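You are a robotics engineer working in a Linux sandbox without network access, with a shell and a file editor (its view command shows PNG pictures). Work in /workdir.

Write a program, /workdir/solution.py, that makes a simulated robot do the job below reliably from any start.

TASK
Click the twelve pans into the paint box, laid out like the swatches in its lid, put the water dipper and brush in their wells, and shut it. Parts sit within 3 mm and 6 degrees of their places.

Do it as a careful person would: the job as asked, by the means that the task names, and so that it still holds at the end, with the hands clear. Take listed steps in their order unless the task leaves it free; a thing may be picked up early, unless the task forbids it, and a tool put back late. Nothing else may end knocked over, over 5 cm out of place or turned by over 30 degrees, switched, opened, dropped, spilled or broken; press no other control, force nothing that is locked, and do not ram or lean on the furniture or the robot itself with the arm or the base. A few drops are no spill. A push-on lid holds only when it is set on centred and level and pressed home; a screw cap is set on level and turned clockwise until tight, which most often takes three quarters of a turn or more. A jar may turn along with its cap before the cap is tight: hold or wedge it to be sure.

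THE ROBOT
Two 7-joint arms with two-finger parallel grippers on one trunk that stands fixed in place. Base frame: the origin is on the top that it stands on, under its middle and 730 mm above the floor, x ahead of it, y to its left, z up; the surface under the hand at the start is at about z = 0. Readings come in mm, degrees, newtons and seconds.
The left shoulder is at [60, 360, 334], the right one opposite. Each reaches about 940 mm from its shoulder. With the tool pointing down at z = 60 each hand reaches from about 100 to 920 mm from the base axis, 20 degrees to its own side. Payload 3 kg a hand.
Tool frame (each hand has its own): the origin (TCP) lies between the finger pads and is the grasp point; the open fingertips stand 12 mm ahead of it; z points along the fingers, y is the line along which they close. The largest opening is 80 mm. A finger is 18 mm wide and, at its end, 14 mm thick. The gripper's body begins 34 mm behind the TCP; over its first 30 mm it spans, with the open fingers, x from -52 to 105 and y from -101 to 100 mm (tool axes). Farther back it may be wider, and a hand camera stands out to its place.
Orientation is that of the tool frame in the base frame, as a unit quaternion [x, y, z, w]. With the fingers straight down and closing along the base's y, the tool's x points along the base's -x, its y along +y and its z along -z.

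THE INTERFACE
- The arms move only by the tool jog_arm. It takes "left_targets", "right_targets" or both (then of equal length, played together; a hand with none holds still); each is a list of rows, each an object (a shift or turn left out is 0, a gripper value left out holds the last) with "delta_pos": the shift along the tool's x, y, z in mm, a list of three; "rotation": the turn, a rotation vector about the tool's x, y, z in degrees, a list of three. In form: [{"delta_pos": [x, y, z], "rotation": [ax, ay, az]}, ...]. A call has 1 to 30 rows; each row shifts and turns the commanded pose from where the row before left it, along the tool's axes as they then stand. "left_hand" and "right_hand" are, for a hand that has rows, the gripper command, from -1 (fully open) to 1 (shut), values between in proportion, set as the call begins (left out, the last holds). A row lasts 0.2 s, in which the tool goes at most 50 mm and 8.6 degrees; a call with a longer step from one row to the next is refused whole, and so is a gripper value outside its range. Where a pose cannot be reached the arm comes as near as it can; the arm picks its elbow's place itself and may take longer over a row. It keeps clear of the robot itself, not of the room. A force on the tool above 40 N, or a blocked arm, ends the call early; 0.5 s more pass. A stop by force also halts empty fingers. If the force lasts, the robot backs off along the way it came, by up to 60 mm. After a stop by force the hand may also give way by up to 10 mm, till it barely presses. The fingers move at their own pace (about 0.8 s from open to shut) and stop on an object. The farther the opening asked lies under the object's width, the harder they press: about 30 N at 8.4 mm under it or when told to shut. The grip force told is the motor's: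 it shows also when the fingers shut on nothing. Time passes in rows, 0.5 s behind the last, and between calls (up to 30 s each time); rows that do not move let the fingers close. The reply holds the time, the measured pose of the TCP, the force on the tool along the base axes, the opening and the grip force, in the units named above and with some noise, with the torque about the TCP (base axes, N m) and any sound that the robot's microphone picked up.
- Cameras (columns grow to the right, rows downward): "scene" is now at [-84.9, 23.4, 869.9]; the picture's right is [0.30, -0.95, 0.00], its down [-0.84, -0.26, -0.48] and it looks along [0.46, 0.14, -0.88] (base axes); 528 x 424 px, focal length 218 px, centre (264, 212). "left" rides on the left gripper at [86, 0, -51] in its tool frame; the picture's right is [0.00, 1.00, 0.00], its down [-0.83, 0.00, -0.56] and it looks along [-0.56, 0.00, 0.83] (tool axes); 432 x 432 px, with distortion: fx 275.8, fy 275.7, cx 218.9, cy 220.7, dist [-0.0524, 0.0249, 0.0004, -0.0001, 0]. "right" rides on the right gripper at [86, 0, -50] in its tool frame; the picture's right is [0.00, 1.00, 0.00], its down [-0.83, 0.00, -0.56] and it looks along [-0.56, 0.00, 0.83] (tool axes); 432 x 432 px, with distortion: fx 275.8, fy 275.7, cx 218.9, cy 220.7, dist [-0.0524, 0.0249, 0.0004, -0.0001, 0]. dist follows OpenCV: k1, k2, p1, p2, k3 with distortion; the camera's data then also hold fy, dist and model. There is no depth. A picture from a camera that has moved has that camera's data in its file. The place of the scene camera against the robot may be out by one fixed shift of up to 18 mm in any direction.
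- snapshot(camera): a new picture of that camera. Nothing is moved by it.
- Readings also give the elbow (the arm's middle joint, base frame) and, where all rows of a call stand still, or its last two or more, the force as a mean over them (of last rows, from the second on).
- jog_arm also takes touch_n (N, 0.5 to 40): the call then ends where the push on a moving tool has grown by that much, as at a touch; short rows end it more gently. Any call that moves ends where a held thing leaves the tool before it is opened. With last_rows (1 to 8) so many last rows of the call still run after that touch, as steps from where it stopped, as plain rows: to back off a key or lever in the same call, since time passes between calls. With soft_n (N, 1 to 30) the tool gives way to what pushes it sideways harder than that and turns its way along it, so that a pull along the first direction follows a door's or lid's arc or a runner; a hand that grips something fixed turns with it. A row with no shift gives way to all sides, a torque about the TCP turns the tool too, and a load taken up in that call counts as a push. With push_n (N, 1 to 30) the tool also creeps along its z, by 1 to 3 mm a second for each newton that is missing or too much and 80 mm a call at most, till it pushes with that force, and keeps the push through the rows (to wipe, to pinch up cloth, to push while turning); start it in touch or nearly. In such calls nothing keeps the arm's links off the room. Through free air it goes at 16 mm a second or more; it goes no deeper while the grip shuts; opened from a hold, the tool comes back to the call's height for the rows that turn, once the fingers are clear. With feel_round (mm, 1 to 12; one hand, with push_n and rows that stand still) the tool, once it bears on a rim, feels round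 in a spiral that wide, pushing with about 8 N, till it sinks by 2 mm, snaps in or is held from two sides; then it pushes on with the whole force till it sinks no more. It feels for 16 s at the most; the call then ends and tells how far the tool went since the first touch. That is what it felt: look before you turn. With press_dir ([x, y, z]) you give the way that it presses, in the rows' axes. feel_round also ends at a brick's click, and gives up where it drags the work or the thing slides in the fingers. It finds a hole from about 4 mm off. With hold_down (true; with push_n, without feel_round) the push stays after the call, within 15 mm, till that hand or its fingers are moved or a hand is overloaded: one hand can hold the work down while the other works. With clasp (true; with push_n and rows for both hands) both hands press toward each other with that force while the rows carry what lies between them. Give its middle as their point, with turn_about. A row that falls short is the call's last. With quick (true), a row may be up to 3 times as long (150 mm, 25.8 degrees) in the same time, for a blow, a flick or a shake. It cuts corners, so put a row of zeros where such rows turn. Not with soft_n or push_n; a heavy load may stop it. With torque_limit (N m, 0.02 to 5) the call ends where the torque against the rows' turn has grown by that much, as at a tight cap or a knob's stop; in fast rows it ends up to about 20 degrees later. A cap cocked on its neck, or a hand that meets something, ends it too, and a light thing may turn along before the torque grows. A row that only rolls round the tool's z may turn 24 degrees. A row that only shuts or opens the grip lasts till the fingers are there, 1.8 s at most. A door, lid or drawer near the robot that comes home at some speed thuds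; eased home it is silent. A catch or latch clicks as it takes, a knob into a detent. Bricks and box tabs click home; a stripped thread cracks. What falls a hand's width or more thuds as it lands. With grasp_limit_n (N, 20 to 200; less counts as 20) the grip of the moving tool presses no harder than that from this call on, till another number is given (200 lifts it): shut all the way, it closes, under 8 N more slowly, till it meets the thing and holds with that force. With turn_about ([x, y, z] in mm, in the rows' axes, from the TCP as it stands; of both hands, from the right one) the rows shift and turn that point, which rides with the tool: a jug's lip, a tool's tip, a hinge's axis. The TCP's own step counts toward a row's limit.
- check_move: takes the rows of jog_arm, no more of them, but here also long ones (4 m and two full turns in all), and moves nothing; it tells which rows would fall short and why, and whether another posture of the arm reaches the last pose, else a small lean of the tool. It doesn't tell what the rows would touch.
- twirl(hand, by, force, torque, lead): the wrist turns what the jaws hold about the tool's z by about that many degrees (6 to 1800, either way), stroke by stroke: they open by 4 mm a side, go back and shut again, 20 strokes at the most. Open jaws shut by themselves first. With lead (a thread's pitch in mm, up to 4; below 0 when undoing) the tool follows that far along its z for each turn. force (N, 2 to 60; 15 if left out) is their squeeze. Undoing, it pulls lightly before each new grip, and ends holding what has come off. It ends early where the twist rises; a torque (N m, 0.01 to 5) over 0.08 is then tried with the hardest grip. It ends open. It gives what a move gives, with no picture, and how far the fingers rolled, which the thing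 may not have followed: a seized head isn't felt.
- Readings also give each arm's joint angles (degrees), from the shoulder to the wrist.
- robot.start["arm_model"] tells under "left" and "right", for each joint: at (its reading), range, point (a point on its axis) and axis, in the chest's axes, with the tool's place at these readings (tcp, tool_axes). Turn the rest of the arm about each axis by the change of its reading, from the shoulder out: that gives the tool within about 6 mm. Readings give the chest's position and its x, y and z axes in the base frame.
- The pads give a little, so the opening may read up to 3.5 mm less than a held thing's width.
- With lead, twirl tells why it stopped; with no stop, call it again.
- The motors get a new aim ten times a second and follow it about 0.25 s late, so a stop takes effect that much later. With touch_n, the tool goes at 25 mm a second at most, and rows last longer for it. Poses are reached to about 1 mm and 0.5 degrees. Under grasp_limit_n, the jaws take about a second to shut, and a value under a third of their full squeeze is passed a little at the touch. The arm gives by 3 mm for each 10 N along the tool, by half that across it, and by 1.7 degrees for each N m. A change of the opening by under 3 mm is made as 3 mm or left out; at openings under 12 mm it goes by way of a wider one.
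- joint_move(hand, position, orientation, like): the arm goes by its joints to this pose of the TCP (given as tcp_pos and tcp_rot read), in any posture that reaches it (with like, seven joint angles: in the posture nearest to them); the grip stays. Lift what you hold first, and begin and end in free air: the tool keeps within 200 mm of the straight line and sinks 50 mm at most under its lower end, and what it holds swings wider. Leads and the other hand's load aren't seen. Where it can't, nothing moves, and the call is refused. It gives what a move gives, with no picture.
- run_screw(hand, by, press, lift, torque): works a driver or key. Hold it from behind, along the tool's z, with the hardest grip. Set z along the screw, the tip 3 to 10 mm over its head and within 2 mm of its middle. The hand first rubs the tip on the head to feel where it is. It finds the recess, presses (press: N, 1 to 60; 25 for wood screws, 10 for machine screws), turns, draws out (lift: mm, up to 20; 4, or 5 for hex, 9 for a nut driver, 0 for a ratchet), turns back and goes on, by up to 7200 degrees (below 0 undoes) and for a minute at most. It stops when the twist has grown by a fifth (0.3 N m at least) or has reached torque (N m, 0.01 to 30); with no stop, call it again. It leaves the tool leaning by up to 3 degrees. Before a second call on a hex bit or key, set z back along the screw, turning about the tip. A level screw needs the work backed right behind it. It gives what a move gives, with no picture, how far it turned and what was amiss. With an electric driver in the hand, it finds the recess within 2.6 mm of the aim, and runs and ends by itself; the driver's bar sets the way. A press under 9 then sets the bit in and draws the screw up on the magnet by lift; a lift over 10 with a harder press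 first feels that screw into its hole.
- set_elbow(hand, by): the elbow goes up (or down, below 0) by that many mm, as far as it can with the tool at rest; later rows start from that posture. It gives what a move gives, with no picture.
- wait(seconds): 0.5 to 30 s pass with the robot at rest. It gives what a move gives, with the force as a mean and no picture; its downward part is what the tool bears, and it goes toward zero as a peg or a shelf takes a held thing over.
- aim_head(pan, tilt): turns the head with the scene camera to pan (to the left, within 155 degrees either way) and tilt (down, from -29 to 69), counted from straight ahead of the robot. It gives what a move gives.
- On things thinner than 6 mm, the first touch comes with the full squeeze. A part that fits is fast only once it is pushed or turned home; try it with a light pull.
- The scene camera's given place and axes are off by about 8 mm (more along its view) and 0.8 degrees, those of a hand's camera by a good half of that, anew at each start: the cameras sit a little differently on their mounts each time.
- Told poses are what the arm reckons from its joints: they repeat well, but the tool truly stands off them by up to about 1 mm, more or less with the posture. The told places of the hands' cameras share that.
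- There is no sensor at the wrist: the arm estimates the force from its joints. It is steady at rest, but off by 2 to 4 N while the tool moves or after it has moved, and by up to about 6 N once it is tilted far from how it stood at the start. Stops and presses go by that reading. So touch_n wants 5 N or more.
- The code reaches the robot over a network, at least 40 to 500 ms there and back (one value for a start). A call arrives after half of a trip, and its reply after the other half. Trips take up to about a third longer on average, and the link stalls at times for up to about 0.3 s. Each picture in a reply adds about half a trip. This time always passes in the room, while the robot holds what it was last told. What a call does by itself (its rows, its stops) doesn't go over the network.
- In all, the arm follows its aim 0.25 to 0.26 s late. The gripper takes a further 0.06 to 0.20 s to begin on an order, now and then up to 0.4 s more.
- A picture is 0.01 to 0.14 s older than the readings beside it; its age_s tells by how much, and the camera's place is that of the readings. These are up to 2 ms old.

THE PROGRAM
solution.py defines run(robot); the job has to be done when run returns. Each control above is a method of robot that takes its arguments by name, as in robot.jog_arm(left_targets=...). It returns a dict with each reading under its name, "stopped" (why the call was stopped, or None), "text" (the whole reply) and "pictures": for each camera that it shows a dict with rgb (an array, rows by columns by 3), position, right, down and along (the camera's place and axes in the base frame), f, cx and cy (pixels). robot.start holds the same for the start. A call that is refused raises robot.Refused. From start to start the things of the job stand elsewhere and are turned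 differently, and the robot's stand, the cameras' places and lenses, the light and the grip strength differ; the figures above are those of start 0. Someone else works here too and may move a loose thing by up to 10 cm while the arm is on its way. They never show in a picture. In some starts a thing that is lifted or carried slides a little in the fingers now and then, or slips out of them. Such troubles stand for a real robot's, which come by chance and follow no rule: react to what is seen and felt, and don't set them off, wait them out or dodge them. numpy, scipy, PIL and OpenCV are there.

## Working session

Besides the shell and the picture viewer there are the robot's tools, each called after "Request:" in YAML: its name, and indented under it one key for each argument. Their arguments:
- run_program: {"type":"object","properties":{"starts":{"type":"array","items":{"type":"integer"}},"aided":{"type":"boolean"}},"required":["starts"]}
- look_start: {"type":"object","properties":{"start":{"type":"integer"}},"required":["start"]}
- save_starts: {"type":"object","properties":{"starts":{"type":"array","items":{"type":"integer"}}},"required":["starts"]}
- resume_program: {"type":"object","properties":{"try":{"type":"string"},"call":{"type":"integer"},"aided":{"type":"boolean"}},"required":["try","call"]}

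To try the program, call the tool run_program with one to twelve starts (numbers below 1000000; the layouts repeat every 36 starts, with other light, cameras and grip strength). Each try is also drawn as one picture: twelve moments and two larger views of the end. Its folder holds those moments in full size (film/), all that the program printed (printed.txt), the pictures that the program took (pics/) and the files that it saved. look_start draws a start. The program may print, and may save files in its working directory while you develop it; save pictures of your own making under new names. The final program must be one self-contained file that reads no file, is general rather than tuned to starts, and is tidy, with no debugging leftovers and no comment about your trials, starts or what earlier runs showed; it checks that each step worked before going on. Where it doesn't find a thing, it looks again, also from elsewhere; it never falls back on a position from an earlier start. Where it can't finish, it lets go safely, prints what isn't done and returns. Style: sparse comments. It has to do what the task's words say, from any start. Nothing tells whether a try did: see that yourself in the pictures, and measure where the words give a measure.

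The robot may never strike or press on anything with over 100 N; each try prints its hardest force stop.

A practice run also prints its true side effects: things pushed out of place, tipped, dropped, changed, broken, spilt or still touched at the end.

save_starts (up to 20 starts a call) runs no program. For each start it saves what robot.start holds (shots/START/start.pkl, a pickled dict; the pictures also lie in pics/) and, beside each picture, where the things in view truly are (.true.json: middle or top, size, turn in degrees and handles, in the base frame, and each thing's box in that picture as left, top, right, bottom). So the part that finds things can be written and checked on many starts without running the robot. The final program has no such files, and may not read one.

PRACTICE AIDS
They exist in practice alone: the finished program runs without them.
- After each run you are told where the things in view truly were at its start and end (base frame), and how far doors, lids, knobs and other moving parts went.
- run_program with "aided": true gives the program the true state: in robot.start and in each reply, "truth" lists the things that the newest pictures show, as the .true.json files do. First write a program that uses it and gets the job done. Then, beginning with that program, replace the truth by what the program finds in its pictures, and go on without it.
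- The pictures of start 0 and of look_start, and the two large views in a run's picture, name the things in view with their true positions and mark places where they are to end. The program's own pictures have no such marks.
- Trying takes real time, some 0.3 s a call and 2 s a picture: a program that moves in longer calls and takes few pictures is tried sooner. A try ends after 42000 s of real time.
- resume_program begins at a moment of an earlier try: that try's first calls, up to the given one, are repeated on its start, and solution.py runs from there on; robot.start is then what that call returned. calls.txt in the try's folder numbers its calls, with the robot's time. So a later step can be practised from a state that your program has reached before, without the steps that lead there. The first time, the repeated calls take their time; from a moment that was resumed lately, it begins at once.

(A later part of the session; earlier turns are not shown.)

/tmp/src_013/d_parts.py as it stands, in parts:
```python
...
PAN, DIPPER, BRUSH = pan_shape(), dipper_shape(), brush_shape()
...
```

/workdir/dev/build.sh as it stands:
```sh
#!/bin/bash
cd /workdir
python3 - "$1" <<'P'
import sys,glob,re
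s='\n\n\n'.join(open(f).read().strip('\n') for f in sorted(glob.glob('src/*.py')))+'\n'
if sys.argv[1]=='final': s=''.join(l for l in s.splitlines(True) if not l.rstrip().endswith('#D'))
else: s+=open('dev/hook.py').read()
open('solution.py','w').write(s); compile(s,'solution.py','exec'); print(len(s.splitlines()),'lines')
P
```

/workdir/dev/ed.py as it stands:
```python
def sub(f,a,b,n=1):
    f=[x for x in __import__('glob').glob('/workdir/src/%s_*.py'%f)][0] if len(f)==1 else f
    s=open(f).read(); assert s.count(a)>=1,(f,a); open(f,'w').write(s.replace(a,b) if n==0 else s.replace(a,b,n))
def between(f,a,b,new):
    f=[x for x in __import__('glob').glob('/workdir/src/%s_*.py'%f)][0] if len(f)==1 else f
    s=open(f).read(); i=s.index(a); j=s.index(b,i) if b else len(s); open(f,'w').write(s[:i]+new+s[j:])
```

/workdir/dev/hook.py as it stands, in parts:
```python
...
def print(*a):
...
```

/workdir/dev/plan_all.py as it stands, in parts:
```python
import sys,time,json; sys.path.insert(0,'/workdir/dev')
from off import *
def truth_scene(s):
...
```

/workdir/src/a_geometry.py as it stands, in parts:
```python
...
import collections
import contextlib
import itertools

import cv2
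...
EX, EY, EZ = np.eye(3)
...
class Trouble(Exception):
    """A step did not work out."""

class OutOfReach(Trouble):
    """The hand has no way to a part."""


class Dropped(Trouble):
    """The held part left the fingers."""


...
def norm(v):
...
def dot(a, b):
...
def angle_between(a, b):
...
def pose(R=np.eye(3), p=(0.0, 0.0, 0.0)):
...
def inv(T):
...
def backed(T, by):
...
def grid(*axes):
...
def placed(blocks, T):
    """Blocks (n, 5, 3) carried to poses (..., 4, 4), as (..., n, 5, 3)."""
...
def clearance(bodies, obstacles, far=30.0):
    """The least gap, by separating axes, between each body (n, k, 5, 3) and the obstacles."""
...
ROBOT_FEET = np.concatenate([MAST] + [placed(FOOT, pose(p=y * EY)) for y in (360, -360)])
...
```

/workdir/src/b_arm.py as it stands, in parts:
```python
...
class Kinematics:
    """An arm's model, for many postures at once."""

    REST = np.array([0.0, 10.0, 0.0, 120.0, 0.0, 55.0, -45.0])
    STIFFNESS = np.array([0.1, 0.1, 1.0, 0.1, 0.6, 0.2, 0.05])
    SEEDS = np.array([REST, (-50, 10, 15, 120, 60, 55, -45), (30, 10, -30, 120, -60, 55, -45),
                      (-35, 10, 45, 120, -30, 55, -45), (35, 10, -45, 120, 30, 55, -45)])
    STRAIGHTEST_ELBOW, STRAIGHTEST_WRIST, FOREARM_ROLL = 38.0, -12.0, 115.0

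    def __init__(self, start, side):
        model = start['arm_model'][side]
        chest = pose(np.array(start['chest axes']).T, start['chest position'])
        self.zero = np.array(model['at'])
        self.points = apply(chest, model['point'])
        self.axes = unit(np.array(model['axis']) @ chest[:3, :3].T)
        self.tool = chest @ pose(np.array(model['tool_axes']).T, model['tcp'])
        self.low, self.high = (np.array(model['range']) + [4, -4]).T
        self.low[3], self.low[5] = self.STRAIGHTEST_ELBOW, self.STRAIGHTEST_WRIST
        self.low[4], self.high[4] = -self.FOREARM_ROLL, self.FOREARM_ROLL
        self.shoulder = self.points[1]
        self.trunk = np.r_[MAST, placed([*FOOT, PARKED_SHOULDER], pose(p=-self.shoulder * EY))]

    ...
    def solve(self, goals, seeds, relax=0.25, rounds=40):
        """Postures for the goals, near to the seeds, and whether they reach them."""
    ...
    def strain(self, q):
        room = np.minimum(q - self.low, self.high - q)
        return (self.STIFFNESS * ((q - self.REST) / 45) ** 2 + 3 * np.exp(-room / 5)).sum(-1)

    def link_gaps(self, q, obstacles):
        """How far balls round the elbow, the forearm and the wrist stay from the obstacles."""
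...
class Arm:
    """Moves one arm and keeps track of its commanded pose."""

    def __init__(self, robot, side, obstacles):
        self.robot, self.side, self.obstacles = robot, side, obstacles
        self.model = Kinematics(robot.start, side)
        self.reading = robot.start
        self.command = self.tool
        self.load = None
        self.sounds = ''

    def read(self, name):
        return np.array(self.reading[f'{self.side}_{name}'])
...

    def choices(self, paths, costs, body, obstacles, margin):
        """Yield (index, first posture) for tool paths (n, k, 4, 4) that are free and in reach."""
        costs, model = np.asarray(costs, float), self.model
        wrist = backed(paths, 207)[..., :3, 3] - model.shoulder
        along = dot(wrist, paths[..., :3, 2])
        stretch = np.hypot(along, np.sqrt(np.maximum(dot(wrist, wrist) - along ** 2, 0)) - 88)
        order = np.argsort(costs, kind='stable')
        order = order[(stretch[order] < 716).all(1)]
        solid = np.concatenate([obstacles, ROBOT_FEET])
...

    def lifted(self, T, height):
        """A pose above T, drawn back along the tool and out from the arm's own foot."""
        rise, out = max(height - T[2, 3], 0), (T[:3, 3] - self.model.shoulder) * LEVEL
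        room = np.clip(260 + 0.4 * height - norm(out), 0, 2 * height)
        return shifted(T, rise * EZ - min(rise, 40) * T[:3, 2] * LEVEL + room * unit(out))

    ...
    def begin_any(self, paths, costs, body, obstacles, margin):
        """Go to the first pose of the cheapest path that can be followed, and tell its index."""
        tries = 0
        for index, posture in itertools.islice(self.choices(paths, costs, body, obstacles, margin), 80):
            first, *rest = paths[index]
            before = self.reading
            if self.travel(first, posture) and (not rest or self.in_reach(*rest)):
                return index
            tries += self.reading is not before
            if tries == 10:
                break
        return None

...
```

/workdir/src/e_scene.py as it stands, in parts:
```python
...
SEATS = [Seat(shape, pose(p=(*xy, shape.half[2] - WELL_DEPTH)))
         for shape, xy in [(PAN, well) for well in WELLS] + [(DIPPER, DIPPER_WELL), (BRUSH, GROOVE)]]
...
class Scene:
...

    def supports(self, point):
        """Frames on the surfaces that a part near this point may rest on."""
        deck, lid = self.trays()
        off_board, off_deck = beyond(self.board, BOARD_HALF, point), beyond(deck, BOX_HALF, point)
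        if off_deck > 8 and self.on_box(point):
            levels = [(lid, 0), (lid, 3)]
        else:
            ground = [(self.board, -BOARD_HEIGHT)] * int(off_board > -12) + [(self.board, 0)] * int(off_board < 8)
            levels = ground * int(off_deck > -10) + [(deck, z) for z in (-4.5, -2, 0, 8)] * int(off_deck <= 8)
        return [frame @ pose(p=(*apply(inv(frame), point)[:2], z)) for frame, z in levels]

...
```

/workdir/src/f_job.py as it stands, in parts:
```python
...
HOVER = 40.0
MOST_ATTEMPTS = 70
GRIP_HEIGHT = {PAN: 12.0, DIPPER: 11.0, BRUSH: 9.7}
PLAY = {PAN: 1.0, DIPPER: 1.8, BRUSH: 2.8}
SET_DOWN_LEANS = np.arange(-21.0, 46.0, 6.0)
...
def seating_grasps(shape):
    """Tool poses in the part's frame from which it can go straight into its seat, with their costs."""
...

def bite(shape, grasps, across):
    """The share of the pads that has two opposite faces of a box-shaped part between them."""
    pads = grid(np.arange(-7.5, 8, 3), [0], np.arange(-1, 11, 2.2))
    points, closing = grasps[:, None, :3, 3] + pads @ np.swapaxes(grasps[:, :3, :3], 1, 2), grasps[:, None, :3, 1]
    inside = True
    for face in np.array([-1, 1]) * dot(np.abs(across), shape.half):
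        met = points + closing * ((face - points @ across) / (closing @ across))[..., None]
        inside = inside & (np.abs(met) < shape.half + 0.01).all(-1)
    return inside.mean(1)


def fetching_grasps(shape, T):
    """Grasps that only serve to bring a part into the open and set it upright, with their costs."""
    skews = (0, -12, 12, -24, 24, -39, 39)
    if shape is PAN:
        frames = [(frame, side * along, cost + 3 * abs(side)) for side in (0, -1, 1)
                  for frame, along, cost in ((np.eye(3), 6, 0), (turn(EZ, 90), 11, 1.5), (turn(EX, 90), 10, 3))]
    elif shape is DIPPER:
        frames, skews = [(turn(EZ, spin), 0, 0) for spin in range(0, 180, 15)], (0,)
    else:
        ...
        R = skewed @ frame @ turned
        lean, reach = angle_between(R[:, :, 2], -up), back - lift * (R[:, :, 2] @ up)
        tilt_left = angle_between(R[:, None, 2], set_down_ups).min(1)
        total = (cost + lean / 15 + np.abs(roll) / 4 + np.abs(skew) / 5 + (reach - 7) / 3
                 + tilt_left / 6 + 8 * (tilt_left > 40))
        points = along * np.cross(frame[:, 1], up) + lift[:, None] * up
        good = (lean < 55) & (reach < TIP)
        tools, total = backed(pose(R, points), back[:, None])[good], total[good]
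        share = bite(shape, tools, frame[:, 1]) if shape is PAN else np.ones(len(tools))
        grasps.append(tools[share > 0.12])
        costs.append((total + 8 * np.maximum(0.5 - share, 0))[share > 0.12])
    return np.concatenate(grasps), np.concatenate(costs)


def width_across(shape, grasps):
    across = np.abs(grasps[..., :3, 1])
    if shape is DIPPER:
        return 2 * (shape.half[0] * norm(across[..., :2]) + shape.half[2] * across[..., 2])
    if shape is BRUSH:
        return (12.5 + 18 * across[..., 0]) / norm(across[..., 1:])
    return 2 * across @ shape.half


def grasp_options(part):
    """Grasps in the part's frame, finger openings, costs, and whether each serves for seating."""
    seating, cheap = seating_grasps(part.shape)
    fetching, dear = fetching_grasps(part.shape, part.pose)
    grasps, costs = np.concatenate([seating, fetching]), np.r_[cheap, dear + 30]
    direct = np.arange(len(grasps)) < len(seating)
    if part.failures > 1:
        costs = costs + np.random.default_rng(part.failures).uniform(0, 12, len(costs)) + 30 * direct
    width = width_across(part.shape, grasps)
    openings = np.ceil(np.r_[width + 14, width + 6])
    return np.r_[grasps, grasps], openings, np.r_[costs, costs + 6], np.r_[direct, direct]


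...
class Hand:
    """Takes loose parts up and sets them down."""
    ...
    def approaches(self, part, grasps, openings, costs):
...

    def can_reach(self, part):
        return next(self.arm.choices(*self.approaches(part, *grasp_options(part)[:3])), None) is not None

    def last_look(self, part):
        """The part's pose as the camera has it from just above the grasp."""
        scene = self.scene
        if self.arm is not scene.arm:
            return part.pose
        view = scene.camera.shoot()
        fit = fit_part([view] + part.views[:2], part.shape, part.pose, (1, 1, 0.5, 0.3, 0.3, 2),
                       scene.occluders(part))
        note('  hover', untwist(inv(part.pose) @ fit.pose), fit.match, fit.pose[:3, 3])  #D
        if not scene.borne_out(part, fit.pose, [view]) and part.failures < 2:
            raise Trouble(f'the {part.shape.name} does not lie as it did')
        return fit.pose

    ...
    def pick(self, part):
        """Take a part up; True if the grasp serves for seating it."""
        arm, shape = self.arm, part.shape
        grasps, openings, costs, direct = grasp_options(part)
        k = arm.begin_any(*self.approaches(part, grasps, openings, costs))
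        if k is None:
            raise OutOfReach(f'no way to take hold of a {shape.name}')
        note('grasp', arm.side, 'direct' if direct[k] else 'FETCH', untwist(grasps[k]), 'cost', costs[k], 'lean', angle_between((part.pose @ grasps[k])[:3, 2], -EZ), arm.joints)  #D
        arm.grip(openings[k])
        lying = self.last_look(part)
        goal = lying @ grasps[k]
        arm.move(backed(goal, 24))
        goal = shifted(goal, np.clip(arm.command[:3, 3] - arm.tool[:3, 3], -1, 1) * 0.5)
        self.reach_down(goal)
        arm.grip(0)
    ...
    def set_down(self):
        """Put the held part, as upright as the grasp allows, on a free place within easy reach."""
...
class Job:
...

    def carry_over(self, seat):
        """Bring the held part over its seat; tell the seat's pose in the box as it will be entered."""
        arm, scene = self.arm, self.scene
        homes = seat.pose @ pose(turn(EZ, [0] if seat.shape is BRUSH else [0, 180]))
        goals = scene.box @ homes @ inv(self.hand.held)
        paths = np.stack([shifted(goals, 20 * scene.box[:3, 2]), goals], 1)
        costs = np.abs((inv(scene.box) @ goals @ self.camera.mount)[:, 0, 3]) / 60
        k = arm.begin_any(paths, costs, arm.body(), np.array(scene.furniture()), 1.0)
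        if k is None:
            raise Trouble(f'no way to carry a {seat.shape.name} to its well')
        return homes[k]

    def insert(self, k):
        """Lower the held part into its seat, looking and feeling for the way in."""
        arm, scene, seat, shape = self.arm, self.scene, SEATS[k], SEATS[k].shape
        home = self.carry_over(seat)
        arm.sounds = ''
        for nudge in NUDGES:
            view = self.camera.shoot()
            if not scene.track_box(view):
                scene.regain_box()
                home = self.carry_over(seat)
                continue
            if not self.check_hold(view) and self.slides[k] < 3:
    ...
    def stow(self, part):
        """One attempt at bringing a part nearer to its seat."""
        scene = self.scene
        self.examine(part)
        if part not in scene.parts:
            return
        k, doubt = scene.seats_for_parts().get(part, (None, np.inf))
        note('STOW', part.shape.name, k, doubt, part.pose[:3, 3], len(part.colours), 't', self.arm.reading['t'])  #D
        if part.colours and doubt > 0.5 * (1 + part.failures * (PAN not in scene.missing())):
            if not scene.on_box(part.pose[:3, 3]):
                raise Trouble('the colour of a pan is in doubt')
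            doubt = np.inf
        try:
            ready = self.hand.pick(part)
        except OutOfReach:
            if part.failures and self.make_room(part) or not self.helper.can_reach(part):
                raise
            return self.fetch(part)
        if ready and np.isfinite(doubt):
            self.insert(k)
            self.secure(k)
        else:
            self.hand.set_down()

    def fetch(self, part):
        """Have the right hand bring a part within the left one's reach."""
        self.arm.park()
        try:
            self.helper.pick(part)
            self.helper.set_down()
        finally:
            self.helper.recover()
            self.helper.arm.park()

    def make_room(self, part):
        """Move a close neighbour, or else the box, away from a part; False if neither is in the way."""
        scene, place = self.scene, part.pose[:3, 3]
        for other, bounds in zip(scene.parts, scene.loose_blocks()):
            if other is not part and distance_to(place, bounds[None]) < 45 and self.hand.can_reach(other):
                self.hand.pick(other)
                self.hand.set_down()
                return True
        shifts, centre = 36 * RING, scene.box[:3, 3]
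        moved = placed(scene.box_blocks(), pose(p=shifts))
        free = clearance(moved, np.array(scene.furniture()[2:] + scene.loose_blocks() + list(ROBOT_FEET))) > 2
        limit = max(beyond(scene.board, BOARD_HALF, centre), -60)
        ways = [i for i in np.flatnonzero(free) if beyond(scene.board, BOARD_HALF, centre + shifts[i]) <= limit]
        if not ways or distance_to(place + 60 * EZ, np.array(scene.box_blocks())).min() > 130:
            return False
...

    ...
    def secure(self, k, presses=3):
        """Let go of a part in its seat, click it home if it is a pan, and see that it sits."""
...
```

```bash
cd /workdir && cat > /tmp/e.py <<'E'
import sys; sys.path.insert(0,'/workdir/dev')
from ed import *
between('f','def bite(','def fetching_grasps','''def bite(shape, grasps, across):
    """How much of the pads, from 0 to 1, has two opposite faces of a box-shaped part between them."""
    pads = grid(np.arange(-7.5, 8, 3), [0], np.arange(-1, 11, 2.2))
    points = grasps[:, None, :3, 3] + pads @ np.swapaxes(grasps[:, :3, :3], 1, 2)
    closing, outside = grasps[:, None, :3, 1], 0
    for face in np.array([-1, 1]) * dot(np.abs(across), shape.half):
        met = points + closing * ((face - points @ across) / (closing @ across))[..., None]
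        outside = np.maximum(outside, (np.abs(met) - shape.half).max(-1))
    return np.maximum(1 - outside / 5, 0).mean(1)


''')
between('f','        share = bite(','def width_across','''        firmness = bite(shape, tools, frame[:, 1]) if shape is PAN else 1.0
        grasps.append(tools)
        costs.append(total + 25 * np.maximum(0.55 - firmness, 0))
    return np.concatenate(grasps), np.concatenate(costs)


''')
sub('f','MOST_ATTEMPTS = 70\n','MOST_ATTEMPTS = 70\nDETOUR, OTHER_ARM = 12.0, 7.0\n')
sub('f','np.r_[cheap, dear + 30]','np.r_[cheap, dear + DETOUR]')
sub('f','len(costs)) + 30 * direct','len(costs)) + DETOUR * direct')
between('f','    def can_reach','    def last_look','''    def effort(self, part):
        """How awkward the best grasp of a part is for this hand."""
        options = self.arm.choices(*self.approaches(part, *grasp_options(part)[:3]))
        return next((total for total, _, _ in options), np.inf)

''')
sub('f','self.hand.can_reach(other)','self.hand.effort(other) < 2 * DETOUR')
sub('f',"raise OutOfReach(f'no way","raise Trouble(f'no way")
between('f','''        try:
            ready = self.hand.pick(part)''','''        if ready and np''','''        effort = self.hand.effort(part)
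        if effort > DETOUR + OTHER_ARM:
            if part.failures and self.make_room(part):
                raise Trouble(f'a {part.shape.name} had to be freed first')
            if max(self.helper.effort(part), DETOUR) + OTHER_ARM * (1 + 2 * (part.failures % 2)) < effort:
                return self.fetch(part)
        ready = self.hand.pick(part)
''')
between('a','class OutOfReach','class Dropped','')
sub('a','import contextlib\n','import contextlib\nimport heapq\n')
sub('b',"STRAIGHTEST_ELBOW, STRAIGHTEST_WRIST, FOREARM_ROLL = 38.0, -12.0, 115.0","STRAIGHTEST_ELBOW, STRAIGHTEST_WRIST, UPPER_ARM_ROLL, FOREARM_ROLL = 38.0, -12.0, 65.0, 150.0")
sub('b',"        self.low[4], self.high[4] = -self.FOREARM_ROLL, self.FOREARM_ROLL\n","        self.high[[2, 4]] = self.UPPER_ARM_ROLL, self.FOREARM_ROLL\n        self.low[[2, 4]] = -self.high[[2, 4]]\n")
sub('b',"""        return (self.STIFFNESS * ((q - self.REST) / 45) ** 2 + 3 * np.exp(-room / 5)).sum(-1)""",
"""        overturned = np.maximum(np.abs(q[:, 4]) - 110, 0) / np.clip(q[:, 5] / 2, 2, 8)
        return (self.STIFFNESS * ((q - self.REST) / 45) ** 2 + 3 * np.exp(-room / 5)).sum(1) + overturned""")
between('b','    def choices(','    def lifted','''    def free_paths(self, paths, order, body, obstacles, margin):
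        """Yield, in batches, those of the tool paths (n, k, 4, 4) that are near enough and free."""
        wrist = backed(paths, 207)[..., :3, 3] - self.model.shoulder
        along = dot(wrist, paths[..., :3, 2])
        stretch = np.hypot(along, np.sqrt(np.maximum(dot(wrist, wrist) - along ** 2, 0)) - 88)
        order = order[(stretch[order] < 716).all(1)]
        solid = np.concatenate([obstacles, ROBOT_FEET])
        body = np.broadcast_to(body, (len(paths),) + body.shape[-3:])
        for many in np.array_split(order, len(order) // 400 + 1):
            for k in reversed(range(paths.shape[1])):
                many = many[clearance(placed(body[many], paths[many, k]), solid, margin + 1) > margin]
            yield from (many[i:i + 24] for i in range(0, len(many), 24))

    def choices(self, paths, costs, body, obstacles, margin):
        """Yield (total cost, index, first posture) for the paths that can be followed, the best first."""
        costs, model, found = np.asarray(costs, float), self.model, []
        for batch in self.free_paths(paths, np.argsort(costs, kind='stable'), body, obstacles, margin):
            while found and found[0][0] < costs[batch[0]] + self.USUAL_STRAIN:
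                yield heapq.heappop(found)
            seeds = model.seeds(paths[batch, -1])
            index = np.repeat(batch, seeds.shape[1])
            q, good = model.solve(paths[index, -1], seeds.reshape(-1, 7))
            room = model.link_gaps(q, obstacles)
            strain = model.strain(q) + 3 * np.exp(-room / 15)
            good &= room > margin
            for k in reversed(range(paths.shape[1] - 1)):
                q, reached = model.solve(paths[index, k], q, 0, 10)
                good &= reached
                strain = np.maximum(strain, model.strain(q))
            total = np.where(good, costs[index] + strain + np.abs(q - self.joints).max(1) / 60, np.inf)
            best = total.reshape(len(batch), -1).argmin(1) + seeds.shape[1] * np.arange(len(batch))
            for j in best[good[best]]:
                heapq.heappush(found, (total[j], index[j], q[j]))
        yield from sorted(found)

''')
sub('b','''    """Moves one arm and keeps track of its commanded pose."""
''','''    """Moves one arm and keeps track of its commanded pose."""

    USUAL_STRAIN = 5.0
''')
sub('b','for index, posture in itertools.islice','for _, index, posture in itertools.islice')
E
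python3 /tmp/e.py
cat > dev/plan_all2.py <<'E'
import sys; sys.path.insert(0,'/workdir/dev')
from plan_all import *
for s in eval(sys.argv[1]):
    sc=truth_scene(s); out=[]; t0=time.time()
    H=[Hand(sc,sc.arm),Hand(sc,Arm(sc.arm.robot,'right',sc.obstacles))]
    for p in sorted(sc.parts,key=lambda p:((PAN,DIPPER,BRUSH).index(p.shape),norm(p.pose[:3,3]-sc.box[:3,3]))):
        G,O,C,D=grasp_options(p); txt=''
        for h in H:
            t1=time.time(); r=next(h.arm.choices(*h.approaches(p,G,O,C)),None)
            if r is None: txt+=' %s:none'%h.arm.side[0]; continue
            if r[0]<DETOUR+12 and h is H[0] and abs(r[2][4])<110: break
            txt+=' %s:%.0f c%.0f l%.0f q%.0f,%.0f %.0fs'%(h.arm.side[0],r[0]-DETOUR,C[r[1]]-DETOUR,angle_between((p.pose@G[r[1]])[:3,2],-EZ),r[2][4],r[2][5],time.time()-t1)
        if txt: out.append('%s %s t%d%s'%(p.name[:6],p.pose[:2,3].round().astype(int),p.tilt,txt))
        sc.parts.remove(p)
    print(s,'%.0fs'%(time.time()-t0),' | '.join(out))
E
(timeout 550 python3 -u dev/plan_all2.py 'range(0,36,2)' > /tmp/p0.txt 2>&1 &  timeout 550 python3 -u dev/plan_all2.py 'range(1,36,2)' > /tmp/p1.txt 2>&1; wait); cat /tmp/p0.txt /tmp/p1.txt | sort -n | awk 'NF>2'
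```

```text
0 13s red pa [222 334] t0 l:none r:none
1 13s purple [64 57] t25 l:33 c16 l25 q-137,18 3s r:29 c27 l40 q-12,61 3s
2 7s waterc [862 -39] t0 l:20 c16 l30 q-12,23 0s r:6 c3 l23 q24,31 0s
3 7s gray p [866 190] t90 l:22 c18 l14 q0,50 0s r:none
6 7s teal p [67 96] t29 l:15 c3 l14 q-105,10 0s r:15 c12 l32 q-19,64 1s
9 7s gray p [913 182] t23 l:18 c12 l46 q55,24 0s r:none
11 8s teal p [ 56 134] t90 l:37 c32 l45 q61,45 1s r:36 c30 l23 q-25,30 1s
14 6s waterc [865 -46] t0 l:none r:10 c6 l30 q65,46 0s
15 7s gray p [904 183] t31 l:21 c17 l31 q-13,21 0s r:none | waterc [835 -37] t0 l:21 c15 l30 q-15,28 0s r:5 c2 l15 q23,45 0s
19 6s beige  [926 246] t90 l:44 c38 l37 q-23,9 0s r:none
24 10s orange [164 180] t24 l:24 c19 l26 q-11,36 3s r:10 c8 l6 q-41,42 0s
25 6s gray p [909 110] t0 l:13 c8 l45 q-27,11 0s r:none
27 9s teal p [122 110] t0 l:12 c6 l45 q83,46 1s r:-9 c-12 l0 q-40,26 0s | orange [ 71 103] t0 l:16 c13 l45 q56,47 2s r:10 c3 l7 q-60,18 0s
28 7s beige  [849 197] t90 l:19 c18 l14 q7,38 0s r:none | waterc [799 -85] t0 l:13 c9 l23 q5,44 0s r:-8 c-12 l0 q13,64 0s
34 8s waterc [782 -24] t0 l:17 c13 l15 q-10,52 0s r:9 c7 l22 q35,41 0s
35 5s waterc [862 -14] t0 l:none r:16 c10 l15 q20,44 0s
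```

```bash
cd /workdir && cat > /tmp/e.py <<'E'
import sys; sys.path.insert(0,'/workdir/dev')
from ed import *
between('f','''        effort = self.hand.effort(part)''','''    def fetch(''','''        if np.isfinite(doubt) and scene.lies_in(part, k):
            self.carry_over(SEATS[k], inv(seating_grasps(part.shape)[0][0]))
            scene.parts.remove(part)
            self.secure(k)
        elif self.needs_helper(part):
            self.fetch(part)
        elif self.hand.pick(part) and np.isfinite(doubt):
            self.insert(k)
            self.secure(k)
        else:
            self.hand.set_down()

    def needs_helper(self, part):
        """Whether the right hand is much better placed for a part; room is made for a stubborn one."""
        effort = self.hand.effort(part)
        if effort < DETOUR + OTHER_ARM:
            return False
        if part.failures + np.isinf(effort) > 1 and self.make_room(part):
            raise Trouble(f'a {part.shape.name} had to be freed first')
        if part.failures % 2 and np.isfinite(effort):
            return False
        return max(self.helper.effort(part), DETOUR + 3) + OTHER_ARM < effort

''')
sub('f','def carry_over(self, seat):','def carry_over(self, seat, held):')
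sub('f','goals = scene.box @ homes @ inv(self.hand.held)','goals = scene.box @ homes @ inv(held)')
sub('f','self.carry_over(seat)','self.carry_over(seat, self.hand.held)',0)
sub('e','''    def supports(self, point):''','''    def lies_in(self, part, k):
        off = inv(self.box @ SEATS[k].pose) @ part.pose
        axis = 0 if part.shape is BRUSH else 2
        return norm(off[:3, 3]) < 1.5 and angle_between(off[:3, axis], np.eye(3)[axis]) < 6

    def supports(self, point):''')
E
python3 /tmp/e.py; dev/build.sh dev; sed -n 110,245p src/d_parts.py
```

```text
1911 lines
    n = int(np.abs(at).max() + np.abs(moved).max()) + 3
    cells = centre + np.moveaxis(np.mgrid[-n:n + 1, -n:n + 1], 0, -1) @ frame[:, :2].T
    uv = view.project(cells)
    patch = sample(cv2.GaussianBlur(view.rgb, (0, 0), 0.4 * view.focal[0] / distance), uv)
    seen = view.shows(uv) & ~hidden(view.eye, cells + 12 * frame[:, 2], occluders)
    level = 0.045 * (cv2.blur(patch.mean(2), (9, 9)) + 30)
    gx, gy = np.gradient(np.dstack([patch, patch.min(2)]) / level[..., None], axis=(0, 1))
    maps = np.zeros((2, 16) + seen.shape, np.float32)
    for k, (c, s, _) in enumerate(turn(EZ, np.arange(16) * 22.5) @ EX):
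        rise, skew = np.float32(c) * gx + np.float32(s) * gy, np.float32(c) * gy - np.float32(s) * gx
        for m, g in enumerate((0.6 * (norm(rise[..., :3]) - 1.5 * norm(skew[..., :3])),
                               rise[..., 3] - 1.5 * np.abs(skew[..., 3]))):
            g = np.maximum(g, 0) / (np.maximum(g, 0) + 1)
            maps[m, k] = seen * (0.3 * g + 0.7 * cv2.dilate(g, np.ones((3, 3))) - 0.35)
    span = flat(points + spans) - at
    normal = span[..., ::-1] * (1, -1)
    normal *= np.sign(dot(normal, flat(points + outward) - at))[..., None]
    sector = np.round(np.arctan2(normal[..., 1], normal[..., 0]) * 8 / np.pi).astype(int) % 16
    cell = np.round(at).astype(int) + n
    index = np.ravel_multi_index((1 * (shape.kinds == PAINT), sector, cell[..., 0], cell[..., 1]), maps.shape)
    values = maps.ravel()[index[..., None] + moved @ (2 * n + 1, 1)]
    return (np.float32(weight * norm(span))[:, None] @ values)[:, 0]


def part_edges(view, shape, T, reach, occluders):
    """Measure a part's edges: points, pulls, misses in pixels, strengths and lengths."""
    points, spans, outward, weight = shape.edges(T, view.eye)
    uv, along, out = view.across(points, unit(spans), outward)
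    length = weight * norm(np.cross(spans, unit(points - view.eye)))
    use = (length > 0.3) & view.shows(uv) & ~hidden(view.eye, points, occluders)
    span = max(reach * view.focal[0] / norm(view.eye - T[:3, 3]), 1.7)
    offsets, kinds = search_offsets(span), shape.kinds[:, None]
    change = 0.6 * norm(steps(view.rgb, uv, along, out, offsets))
    rise = steps(view.white, uv, along, out, offsets)
    response = np.where(kinds == PAINT, rise, change * ((kinds != RIM) | (rise < 0)))
    miss, strength = peaks(response * (1 - 0.3 * (offsets / span) ** 2), offsets)
    strength = (np.maximum(strength, 0) / (0.035 * (sample(view.grey, uv) + 30))) ** 2
    return [a[use] for a in (points, view.pull(points, out), miss, strength / (strength + 1), length)]


def fit_part(views, shape, guess, sigmas, occluders=(), axes=np.eye(3), reaches=(2.5, 1.6, 1.0, 1.0)):
    """Refine a part's pose, which may stray from the guess by the sigmas along and about the axes."""
    frame = start = pose(axes, guess[:3, 3])
    for i, reach in enumerate(reaches):
        T = frame @ inv(start) @ guess
        points, pull, miss, strength, length = (
            np.concatenate(a) for a in zip(*(part_edges(v, shape, T, reach, occluders) for v in views)))
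        if i < len(reaches) - 1:
            weight = strength * np.sqrt(length / 4)
            J = jacobian(pull, points, frame) * weight[:, None]
            frame = frame @ twist(robust_step(J, miss * weight, 0.5 * reach, np.array(sigmas, float) ** -2,
                                              untwist(inv(frame) @ start)))
    merit = strength / (1 + (miss / norm(pull) / 0.8) ** 4)
    sides = length * np.maximum(RING[::3] @ unit(pull).T, 0) ** 2
    return Fit(T, dot(length, merit - 0.35), ((sides @ merit + 1) / (sides.sum(1) + 5)).min())


def search_part(views, shape, poses, shifts, sigmas, occluders=(), axes=np.eye(3)):
    """The best fit that grows out of the best rated poses."""
    scores = sum(rate(view, shape, poses, shifts, occluders) for view in views)
    best, fits = scores.max(1), []
    for _ in range(6):
        k = best.argmax()
        if fits and best[k] < 0.5 * scores.max():
            break
        guess = shifted(poses[k], shifts[scores[k].argmax()])
        fits.append(fit_part(views, shape, guess, sigmas, occluders, axes))
        best[(np.abs(poses - poses[k]).max((1, 2)) < 0.2)] = -np.inf
    return max(fits, key=lambda fit: fit.evidence)


def saliency(view):
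    """How much each pixel stands out, in hue or by its brightness, from all the ground around it."""
    logs = np.log(view.rgb + 12)
    r, g, b = np.moveaxis(logs, 2, 0)
    features = np.dstack([r - g, b - (r + g) / 2, logs.mean(2) - 4.7])
    shrink = min(view.eye[2] / 800, 0.5)
    small = cv2.resize(features, None, fx=shrink, fy=shrink, interpolation=cv2.INTER_AREA)
    ground = cv2.medianBlur(np.clip(small * 100 + 128, 0, 255).astype(np.uint8), 25)
    least = np.inf
    for dx, dy in grid((-13, 0, 13), (-13, 0, 13)):
        near = cv2.warpAffine(ground, np.array([[1, 0, dx], [0, 1, dy]]) / shrink, tuple(view.size),
                              borderMode=cv2.BORDER_REPLICATE)
        odd = features - (near.astype(np.float32) - 128) / 100
        least = np.minimum(least, norm(odd[..., :2]) + 0.5 * np.maximum(odd[..., 2] - 0.15, 0))
    return np.clip((least - 0.05) / 0.15, 0, 1)


def find_spots(views, occluders):
    """Places where something small lies, the plainest first."""
    (low, high), cell = AREA, 2.0
    image, _ = plan_view(views, saliency, 13.0, low, high, cell, occluders)
    image = cv2.GaussianBlur(image, (0, 0), 3.5) - cv2.GaussianBlur(image, (0, 0), 12)
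    tops = np.argwhere((image == cv2.dilate(image, np.ones((13, 13)))) & (image > 0.08))
    return sorted(((image[i, j], np.array([i, j]) * cell + low) for i, j in tops), key=lambda s: -s[0])


def blueness(view):
    return np.clip((view.rgb[..., 2] - view.rgb[..., :2].max(2)) / (view.grey + 10) * 8, 0, 1)


def find_handle(views, height, occluders):
    """Where the brush's middle may lie, judging by its blue handle."""
    image, _ = plan_view(views, blueness, height, AREA[0], AREA[1], 2.0, occluders)
    bands = ((-5, 0, 1.0), (4, 9, -1.0))
    _, x, y, yaw = best_frames(image, np.array([50.0, 5.0]), bands, np.arange(0, 180, 4.0), AREA[0], 2.0)[0]
    return [(x, y, height) + turn(EZ, yaw) @ EX * ahead for ahead in (23, -23)]


def read_swatches(view, box):
    """Each swatch's linear colour as a share of the paper's brightness; None unless all are plain."""
    def colours(centres, half):
        patch = grid(*(np.linspace(-h, h, 5) for h in half), [0])
        uv = view.project(apply(lid_frame(box, LID_OPEN), centres[:, None] + patch))
        rgb = sample(view.rgb, uv)
        return (np.median(rgb, 1) / 255) ** 2.2, view.shows(uv).all() and rgb.std(1).max() < 22

    paint, plain = colours(SWATCHES, (5, 9))
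    paper, _ = colours(SWATCHES * (1, 0, 1) + SWATCHES.mean(0) * EY, (6, 3))
    swatches = paint / paper.mean(1, keepdims=True)
    return swatches if plain and swatches.min(1).max() < 0.7 else None


def colour_costs(view, T, swatches):
    """How badly each swatch explains a pan's paint, allowing for shade and glare."""
    paint = np.median(sample(view.rgb, view.project(apply(T, PAINT_PATCH))), 0)
    edge = PAN.kinds == PAINT
    rim = PAN.points[edge, None] + np.linspace(0, 1.4, 5)[:, None] * PAN.second[edge, None]
    white = (np.median(sample(view.grey, view.project(apply(T, rim))).max(1)) / 255) ** 2.2
    white *= np.exp(norm(view.eye - T[:3, 3]) / 1000)
    light, glare = grid(np.linspace(-1, 1, 41), np.linspace(0, 0.8, 25) ** 2).T
    linear = white * (np.exp(light)[:, None] * swatches[:, None] + glare[:, None])
    miss = norm(255 * np.minimum(linear, 1) ** (1 / 2.2) - paint) / (3 + 0.025 * paint.max())
    return np.sqrt((miss ** 2 + (light / 0.3) ** 2 + glare / 0.04).min(1))
```

Request:
run_program:
  starts: [1,3,24,28]
  aided: true

```text
start 1: the program ran to its end; ended at 861 s after 712 calls; force stops 0; side effects: none; picture: runs/017_start1/film.png
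truly, at the start (base frame, mm): paint box middle [450.0, 100.0, 15.0], turned -180.0 degrees; water dipper middle [214.0, -91.0, 17.0], turned -175.0 degrees; watercolor brush middle [706.0, -66.0, 14.0], turned -63.0 degrees; yellow paint pan middle [270.0, 62.0, 15.0], turned 132.0 degrees; orange paint pan middle [208.0, 65.0, 15.0], turned 60.0 degrees; red paint pan middle [115.0, 235.0, 7.0], turned 46.0 degrees; pink paint pan middle [681.0, 74.0, 15.0], turned 130.0 degrees; purple paint pan middle [64.0, 57.0, 13.0], turned -106.0 degrees; blue paint pan middle [554.0, 249.0, 7.0], turned -30.0 degrees; teal paint pan middle [115.0, 101.0, 15.0], turned -157.0 degrees; green paint pan middle [575.0, 184.0, 12.0], turned -167.0 degrees; beige paint pan middle [761.0, 96.0, 15.0], turned 93.0 degrees; brown paint pan middle [660.0, 226.0, 7.0], turned 162.0 degrees; gray paint pan middle [767.0, 161.0, 15.0], turned -139.0 degrees; black paint pan middle [404.0, 243.0, 7.0], turned 100.0 degrees; paint box lid middle [450.0, -35.0, 46.0], turned to 150.0 degrees (shut 0.0, open 150.0)
truly, at the end (base frame, mm): paint box middle [451.0, 100.0, 15.0], turned -180.0 degrees; water dipper middle [378.0, 78.0, 26.0], turned 139.0 degrees; watercolor brush middle [450.0, 148.0, 23.0], turned -180.0 degrees; yellow paint pan middle [529.0, 56.0, 24.0], turned -180.0 degrees; orange paint pan middle [505.0, 56.0, 24.0], turned -180.0 degrees; red paint pan middle [482.0, 56.0, 24.0], turned 180.0 degrees; pink paint pan middle [458.0, 56.0, 24.0], turned -180.0 degrees; purple paint pan middle [435.0, 56.0, 24.0], turned 180.0 degrees; blue paint pan middle [411.0, 56.0, 24.0], turned -180.0 degrees; teal paint pan middle [529.0, 106.0, 24.0], turned -180.0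 degrees; green paint pan middle [505.0, 106.0, 24.0], turned 0.0 degrees; beige paint pan middle [482.0, 106.0, 24.0], turned 0.0 degrees; brown paint pan middle [458.0, 106.0, 24.0], turned 179.0 degrees; gray paint pan middle [435.0, 106.0, 24.0], turned -180.0 degrees; black paint pan middle [411.0, 106.0, 24.0], turned 0.0 degrees; paint box lid middle [451.0, 101.0, 35.0], turned to -0.0 degrees (shut 0.0, open 150.0)
truly, parts that move: paint box lid turns from 0 (shut) to 150 (open) degrees: 150 at the start, -0 to 150 on the way, -0 at the end
The paint box is filled and shut.
cpu 87 s, wall 903 s, 713 calls, 84 pictures

start 3: the program ran to its end; ended at 875 s after 713 calls; force stops 0; side effects: none; picture: runs/017_start3/film.png
truly, at the start (base frame, mm): paint box middle [550.0, 100.0, 15.0], turned 180.0 degrees; water dipper middle [274.0, 14.0, 17.0], turned 90.0 degrees; watercolor brush middle [861.0, 25.0, 14.0], turned 5.0 degrees; yellow paint pan middle [499.0, 241.0, 7.0], turned -104.0 degrees; orange paint pan middle [260.0, 290.0, 7.0], turned 73.0 degrees; red paint pan middle [323.0, 122.0, 15.0], turned -176.0 degrees; pink paint pan middle [561.0, 243.0, 7.0], turned 28.0 degrees; purple paint pan middle [175.0, 60.0, 15.0], turned -103.0 degrees; blue paint pan middle [731.0, 86.0, 15.0], turned -40.0 degrees; teal paint pan middle [219.0, 221.0, 7.0], turned -165.0 degrees; green paint pan middle [636.0, 220.0, 7.0], turned 115.0 degrees; beige paint pan middle [823.0, 95.0, 15.0], turned 75.0 degrees; brown paint pan middle [717.0, 158.0, 15.0], turned 158.0 degrees; gray paint pan middle [866.0, 190.0, 10.0], turned 62.0 degrees; black paint pan middle [422.0, 266.0, 7.0], turned 48.0 degrees; paint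 box lid middle [550.0, -35.0, 46.0], turned to 150.0 degrees (shut 0.0, open 150.0)
truly, at the end (base frame, mm): paint box middle [551.0, 100.0, 15.0], turned 180.0 degrees; water dipper middle [478.0, 78.0, 26.0], turned 3.0 degrees; watercolor brush middle [550.0, 148.0, 23.0], turned 180.0 degrees; yellow paint pan middle [629.0, 56.0, 24.0], turned 0.0 degrees; orange paint pan middle [605.0, 56.0, 24.0], turned 0.0 degrees; red paint pan middle [582.0, 56.0, 24.0], turned -180.0 degrees; pink paint pan middle [558.0, 56.0, 24.0], turned 0.0 degrees; purple paint pan middle [535.0, 56.0, 24.0], turned 0.0 degrees; blue paint pan middle [511.0, 56.0, 24.0], turned 180.0 degrees; teal paint pan middle [629.0, 106.0, 24.0], turned 180.0 degrees; green paint pan middle [605.0, 106.0, 24.0], turned 180.0 degrees; beige paint pan middle [582.0, 106.0, 24.0], turned 0.0 degrees; brown paint pan middle [558.0, 106.0, 24.0], turned 180.0 degrees; gray paint pan middle [535.0, 106.0, 24.0], turned 180.0 degrees; black paint pan middle [511.0, 106.0, 24.0], turned 0.0 degrees; paint box lid middle [551.0, 100.0, 35.0], turned to -0.0 degrees (shut 0.0, open 150.0)
truly, parts that move: paint box lid turns from 0 (shut) to 150 (open) degrees: 150 at the start, -0 to 150 on the way, -0 at the end
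Trying again: the colour of a pan is in doubt.
Trying again: the part slipped out of the fingers.
The paint box is filled and shut.
cpu 79 s, wall 898 s, 714 calls, 89 pictures

start 24: the program ran to its end; ended at 910 s after 688 calls; force stops 0; side effects: none; picture: runs/017_start24/film.png
truly, at the start (base frame, mm): paint box middle [552.0, 226.0, 14.0], turned 178.0 degrees; water dipper middle [224.0, 75.0, 17.0], turned -9.0 degrees; watercolor brush middle [807.0, 22.0, 14.0], turned 41.0 degrees; yellow paint pan middle [411.0, 229.0, 13.0], turned -4.0 degrees; orange paint pan middle [164.0, 180.0, 13.0], turned 129.0 degrees; red paint pan middle [319.0, 312.0, 7.0], turned 64.0 degrees; pink paint pan middle [794.0, 115.0, 15.0], turned 12.0 degrees; purple paint pan middle [282.0, 130.0, 15.0], turned -123.0 degrees; blue paint pan middle [774.0, 186.0, 15.0], turned -121.0 degrees; teal paint pan middle [225.0, 203.0, 15.0], turned -155.0 degrees; green paint pan middle [660.0, 386.0, 7.0], turned -95.0 degrees; beige paint pan middle [828.0, 282.0, 7.0], turned 79.0 degrees; brown paint pan middle [601.0, 344.0, 7.0], turned -69.0 degrees; gray paint pan middle [893.0, 137.0, 15.0], turned 151.0 degrees; black paint pan middle [390.0, 128.0, 15.0], turned 173.0 degrees; paint box lid middle [547.0, 92.0, 48.0], turned to 150.0 degrees (shut 0.0, open 150.0)
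truly, at the end (base frame, mm): paint box middle [554.0, 226.0, 14.0], turned 178.0 degrees; water dipper middle [481.0, 206.0, 25.0], turned -83.0 degrees; watercolor brush middle [555.0, 275.0, 21.0], turned 178.0 degrees; yellow paint pan middle [631.0, 179.0, 24.0], turned -2.0 degrees; orange paint pan middle [607.0, 180.0, 24.0], turned 177.0 degrees; red paint pan middle [584.0, 181.0, 24.0], turned -2.0 degrees; pink paint pan middle [560.0, 182.0, 24.0], turned -2.0 degrees; purple paint pan middle [537.0, 183.0, 24.0], turned 178.0 degrees; blue paint pan middle [513.0, 184.0, 24.0], turned 178.0 degrees; teal paint pan middle [633.0, 229.0, 23.0], turned 178.0 degrees; green paint pan middle [609.0, 230.0, 23.0], turned -2.0 degrees; beige paint pan middle [586.0, 231.0, 22.0], turned 178.0 degrees; brown paint pan middle [562.0, 232.0, 22.0], turned -2.0 degrees; gray paint pan middle [539.0, 233.0, 22.0], turned -2.0 degrees; black paint pan middle [515.0, 234.0, 22.0], turned 178.0 degrees; paint box lid middle [554.0, 227.0, 34.0], turned to -0.0 degrees (shut 0.0, open 150.0)
truly, parts that move: paint box lid turns from 0 (shut) to 150 (open) degrees: 150 at the start, -0 to 150 on the way, -0 at the end
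The paint box is filled and shut.
cpu 73 s, wall 916 s, 689 calls, 85 pictures

start 28: the program ran to its end; ended at 978 s after 728 calls; force stops 0; side effects: none; picture: runs/017_start28/film.png
truly, at the start (base frame, mm): paint box middle [550.0, 100.0, 15.0], turned -180.0 degrees; water dipper middle [251.0, -40.0, 17.0], turned -147.0 degrees; watercolor brush middle [799.0, -85.0, 14.0], turned -89.0 degrees; yellow paint pan middle [468.0, 219.0, 7.0], turned 110.0 degrees; orange paint pan middle [182.0, 169.0, 15.0], turned -47.0 degrees; red paint pan middle [279.0, 242.0, 7.0], turned -170.0 degrees; pink paint pan middle [681.0, 119.0, 15.0], turned -71.0 degrees; purple paint pan middle [335.0, 69.0, 15.0], turned 75.0 degrees; blue paint pan middle [553.0, 257.0, 7.0], turned -75.0 degrees; teal paint pan middle [299.0, 187.0, 10.0], turned 105.0 degrees; green paint pan middle [655.0, 223.0, 7.0], turned -160.0 degrees; beige paint pan middle [849.0, 197.0, 10.0], turned -158.0 degrees; brown paint pan middle [741.0, 253.0, 7.0], turned 146.0 degrees; gray paint pan middle [712.0, 53.0, 15.0], turned 43.0 degrees; black paint pan middle [397.0, 112.0, 15.0], turned -1.0 degrees; paint box lid middle [550.0, -35.0, 46.0], turned to 150.0 degrees (shut 0.0, open 150.0)
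truly, at the end (base frame, mm): paint box middle [551.0, 100.0, 15.0], turned 180.0 degrees; water dipper middle [478.0, 77.0, 26.0], turned 120.0 degrees; watercolor brush middle [550.0, 148.0, 23.0], turned 180.0 degrees; yellow paint pan middle [629.0, 56.0, 24.0], turned -180.0 degrees; orange paint pan middle [605.0, 56.0, 24.0], turned 0.0 degrees; red paint pan middle [582.0, 56.0, 24.0], turned 180.0 degrees; pink paint pan middle [558.0, 56.0, 24.0], turned 180.0 degrees; purple paint pan middle [535.0, 56.0, 24.0], turned 0.0 degrees; blue paint pan middle [511.0, 56.0, 24.0], turned 180.0 degrees; teal paint pan middle [629.0, 106.0, 24.0], turned 180.0 degrees; green paint pan middle [606.0, 106.0, 24.0], turned 180.0 degrees; beige paint pan middle [582.0, 106.0, 24.0], turned 0.0 degrees; brown paint pan middle [559.0, 106.0, 24.0], turned 180.0 degrees; gray paint pan middle [535.0, 106.0, 24.0], turned 0.0 degrees; black paint pan middle [512.0, 106.0, 24.0], turned 0.0 degrees; paint box lid middle [551.0, 101.0, 35.0], turned to -0.0 degrees (shut 0.0, open 150.0)
truly, parts that move: paint box lid turns from 0 (shut) to 150 (open) degrees: 150 at the start, -0 to 150 on the way, -0 at the end
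Trying again: the colour of a pan is in doubt.
Trying again: the fingers missed a brush.
Trying again: the fingers missed a brush.
The paint box is filled and shut.
cpu 84 s, wall 954 s, 729 calls, 87 pictures
```

```bash
cd /workdir && python3 dev/rep.py 017 2>&1 | cut -c1-200; grep -n "grasp right\|STOW brush\|gripped.* 1[2-9]\.[0-9][0-9] \[" runs/017_start28/notes.txt | tail -14 | cut -c1-220
```

```text
== 017_start1
   [520]    REFUSED joint_move it found no way there; nothing moved
   [525] grasp right FETCH [  -0.     -2.68   11.47 -114.93  114.93   22.86] cost 16.79 lean 22.50 [ 51.5  35.9  29.6 125.7  15.   11
   [585] grasp right FETCH [-11.11   4.78   7.82 141.54 -14.84  69.8 ] cost 39.11 lean 41.79 [ 39.   45.4  44.1 115.5 -15.3  71.4  41
   [712] PRINT The paint box is filled and shut.
   [712] PRINT cpu 87 s, wall 903 s, 713 calls, 84 pictures
   out of reach 3   min track 0.83, max press 23, snaps 12, set downs 6
== 017_start24
   [688] PRINT The paint box is filled and shut.
   [688] PRINT cpu 73 s, wall 916 s, 689 calls, 85 pictures
   out of reach 0   min track 0.82, max press 23, snaps 12, set downs 6
== 017_start28
   [415] STOW pan 8 0.53 [848.77 196.46   9.52] 2 t 538.90
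   [415] PRINT Trying again: the colour of a pan is in doubt.
   [532] STOW pan 8 0.53 [848.69 196.39   9.25] 2 t 680.40
   [623] grasp right direct [-14.    0.    9.7 180.   -0.    0. ] cost 0.00 lean 0.01 [ 25.8  69.9  -9.2  46.9   9.6  63.7 -72.5]
   [632] PRINT Trying again: the fingers missed a brush.
   [648] grasp right FETCH [ -10.69   -2.68   10.55  -48.   -135.55  -16.3 ] cost 23.87 lean 37.50 [ 27.2  67.3 -16.1  62.1  67.9  34
   [657] PRINT Trying again: the fingers missed a brush.
   [665] grasp right FETCH [  13.42   -0.73   11.06  -15.69 -149.29   -4.2 ] cost 20.74 lean 30.00 [ 30.7  69.8 -27.2  58.8  66.   45
   [728] PRINT The paint box is filled and shut.
   [728] PRINT cpu 84 s, wall 954 s, 729 calls, 87 pictures
   out of reach 0   min track 0.81, max press 25, snaps 12, set downs 5
== 017_start3
   [370] STOW pan 10 0.84 [865.84 190.63   9.46] 1 t 456.50
   [370] PRINT Trying again: the colour of a pan is in doubt.
   [505]    call joint_move ['heard: thud', 'stopped (left hand): the held thing left the tool; the commanded pose is now the measure
   [505] PRINT Trying again: the part slipped out of the fingers.
   [713] PRINT The paint box is filled and shut.
   [713] PRINT cpu 79 s, wall 898 s, 714 calls, 89 pictures
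   out of reach 0   min track 0.82, max press 26, snaps 12, set downs 5
58:[138]   gripped 18.10 19.00 [-0.35 -0.48  0.05]
280:[620] STOW brush 13 0.00 [799.01 -84.5   13.34] 0 t 791.20
281:[623] grasp right direct [-14.    0.    9.7 180.   -0.    0. ] cost 0.00 lean 0.01 [ 25.8  69.9  -9.2  46.9   9.6  63.7 -72.5]
282:[627]   gripped 0.00 12.50 [-0.24  0.05 -0.81]
287:[643] STOW brush 13 0.00 [869.39 -81.59  13.89] 0 t 838.80
288:[648] grasp right FETCH [ -10.69   -2.68   10.55  -48.   -135.55  -16.3 ] cost 23.87 lean 37.50 [ 27.2  67.3 -16.1  62.1  67.9  34.5  98.2]
292:[662] STOW brush 13 0.00 [865.87 -79.03  13.38] 0 t 873.80
293:[665] grasp right FETCH [  13.42   -0.73   11.06  -15.69 -149.29   -4.2 ] cost 20.74 lean 30.00 [ 30.7  69.8 -27.2  58.8  66.   45.8 101.5]
294:[669]   gripped 11.80 16.61 [-0.66 -0.62  0.1 ]
297:[684] STOW brush 13 0.00 [278.   -65.85  13.4 ] 0 t 912.90
300:[692]   gripped 11.70 12.50 [-0.   -0.71  0.55]
```

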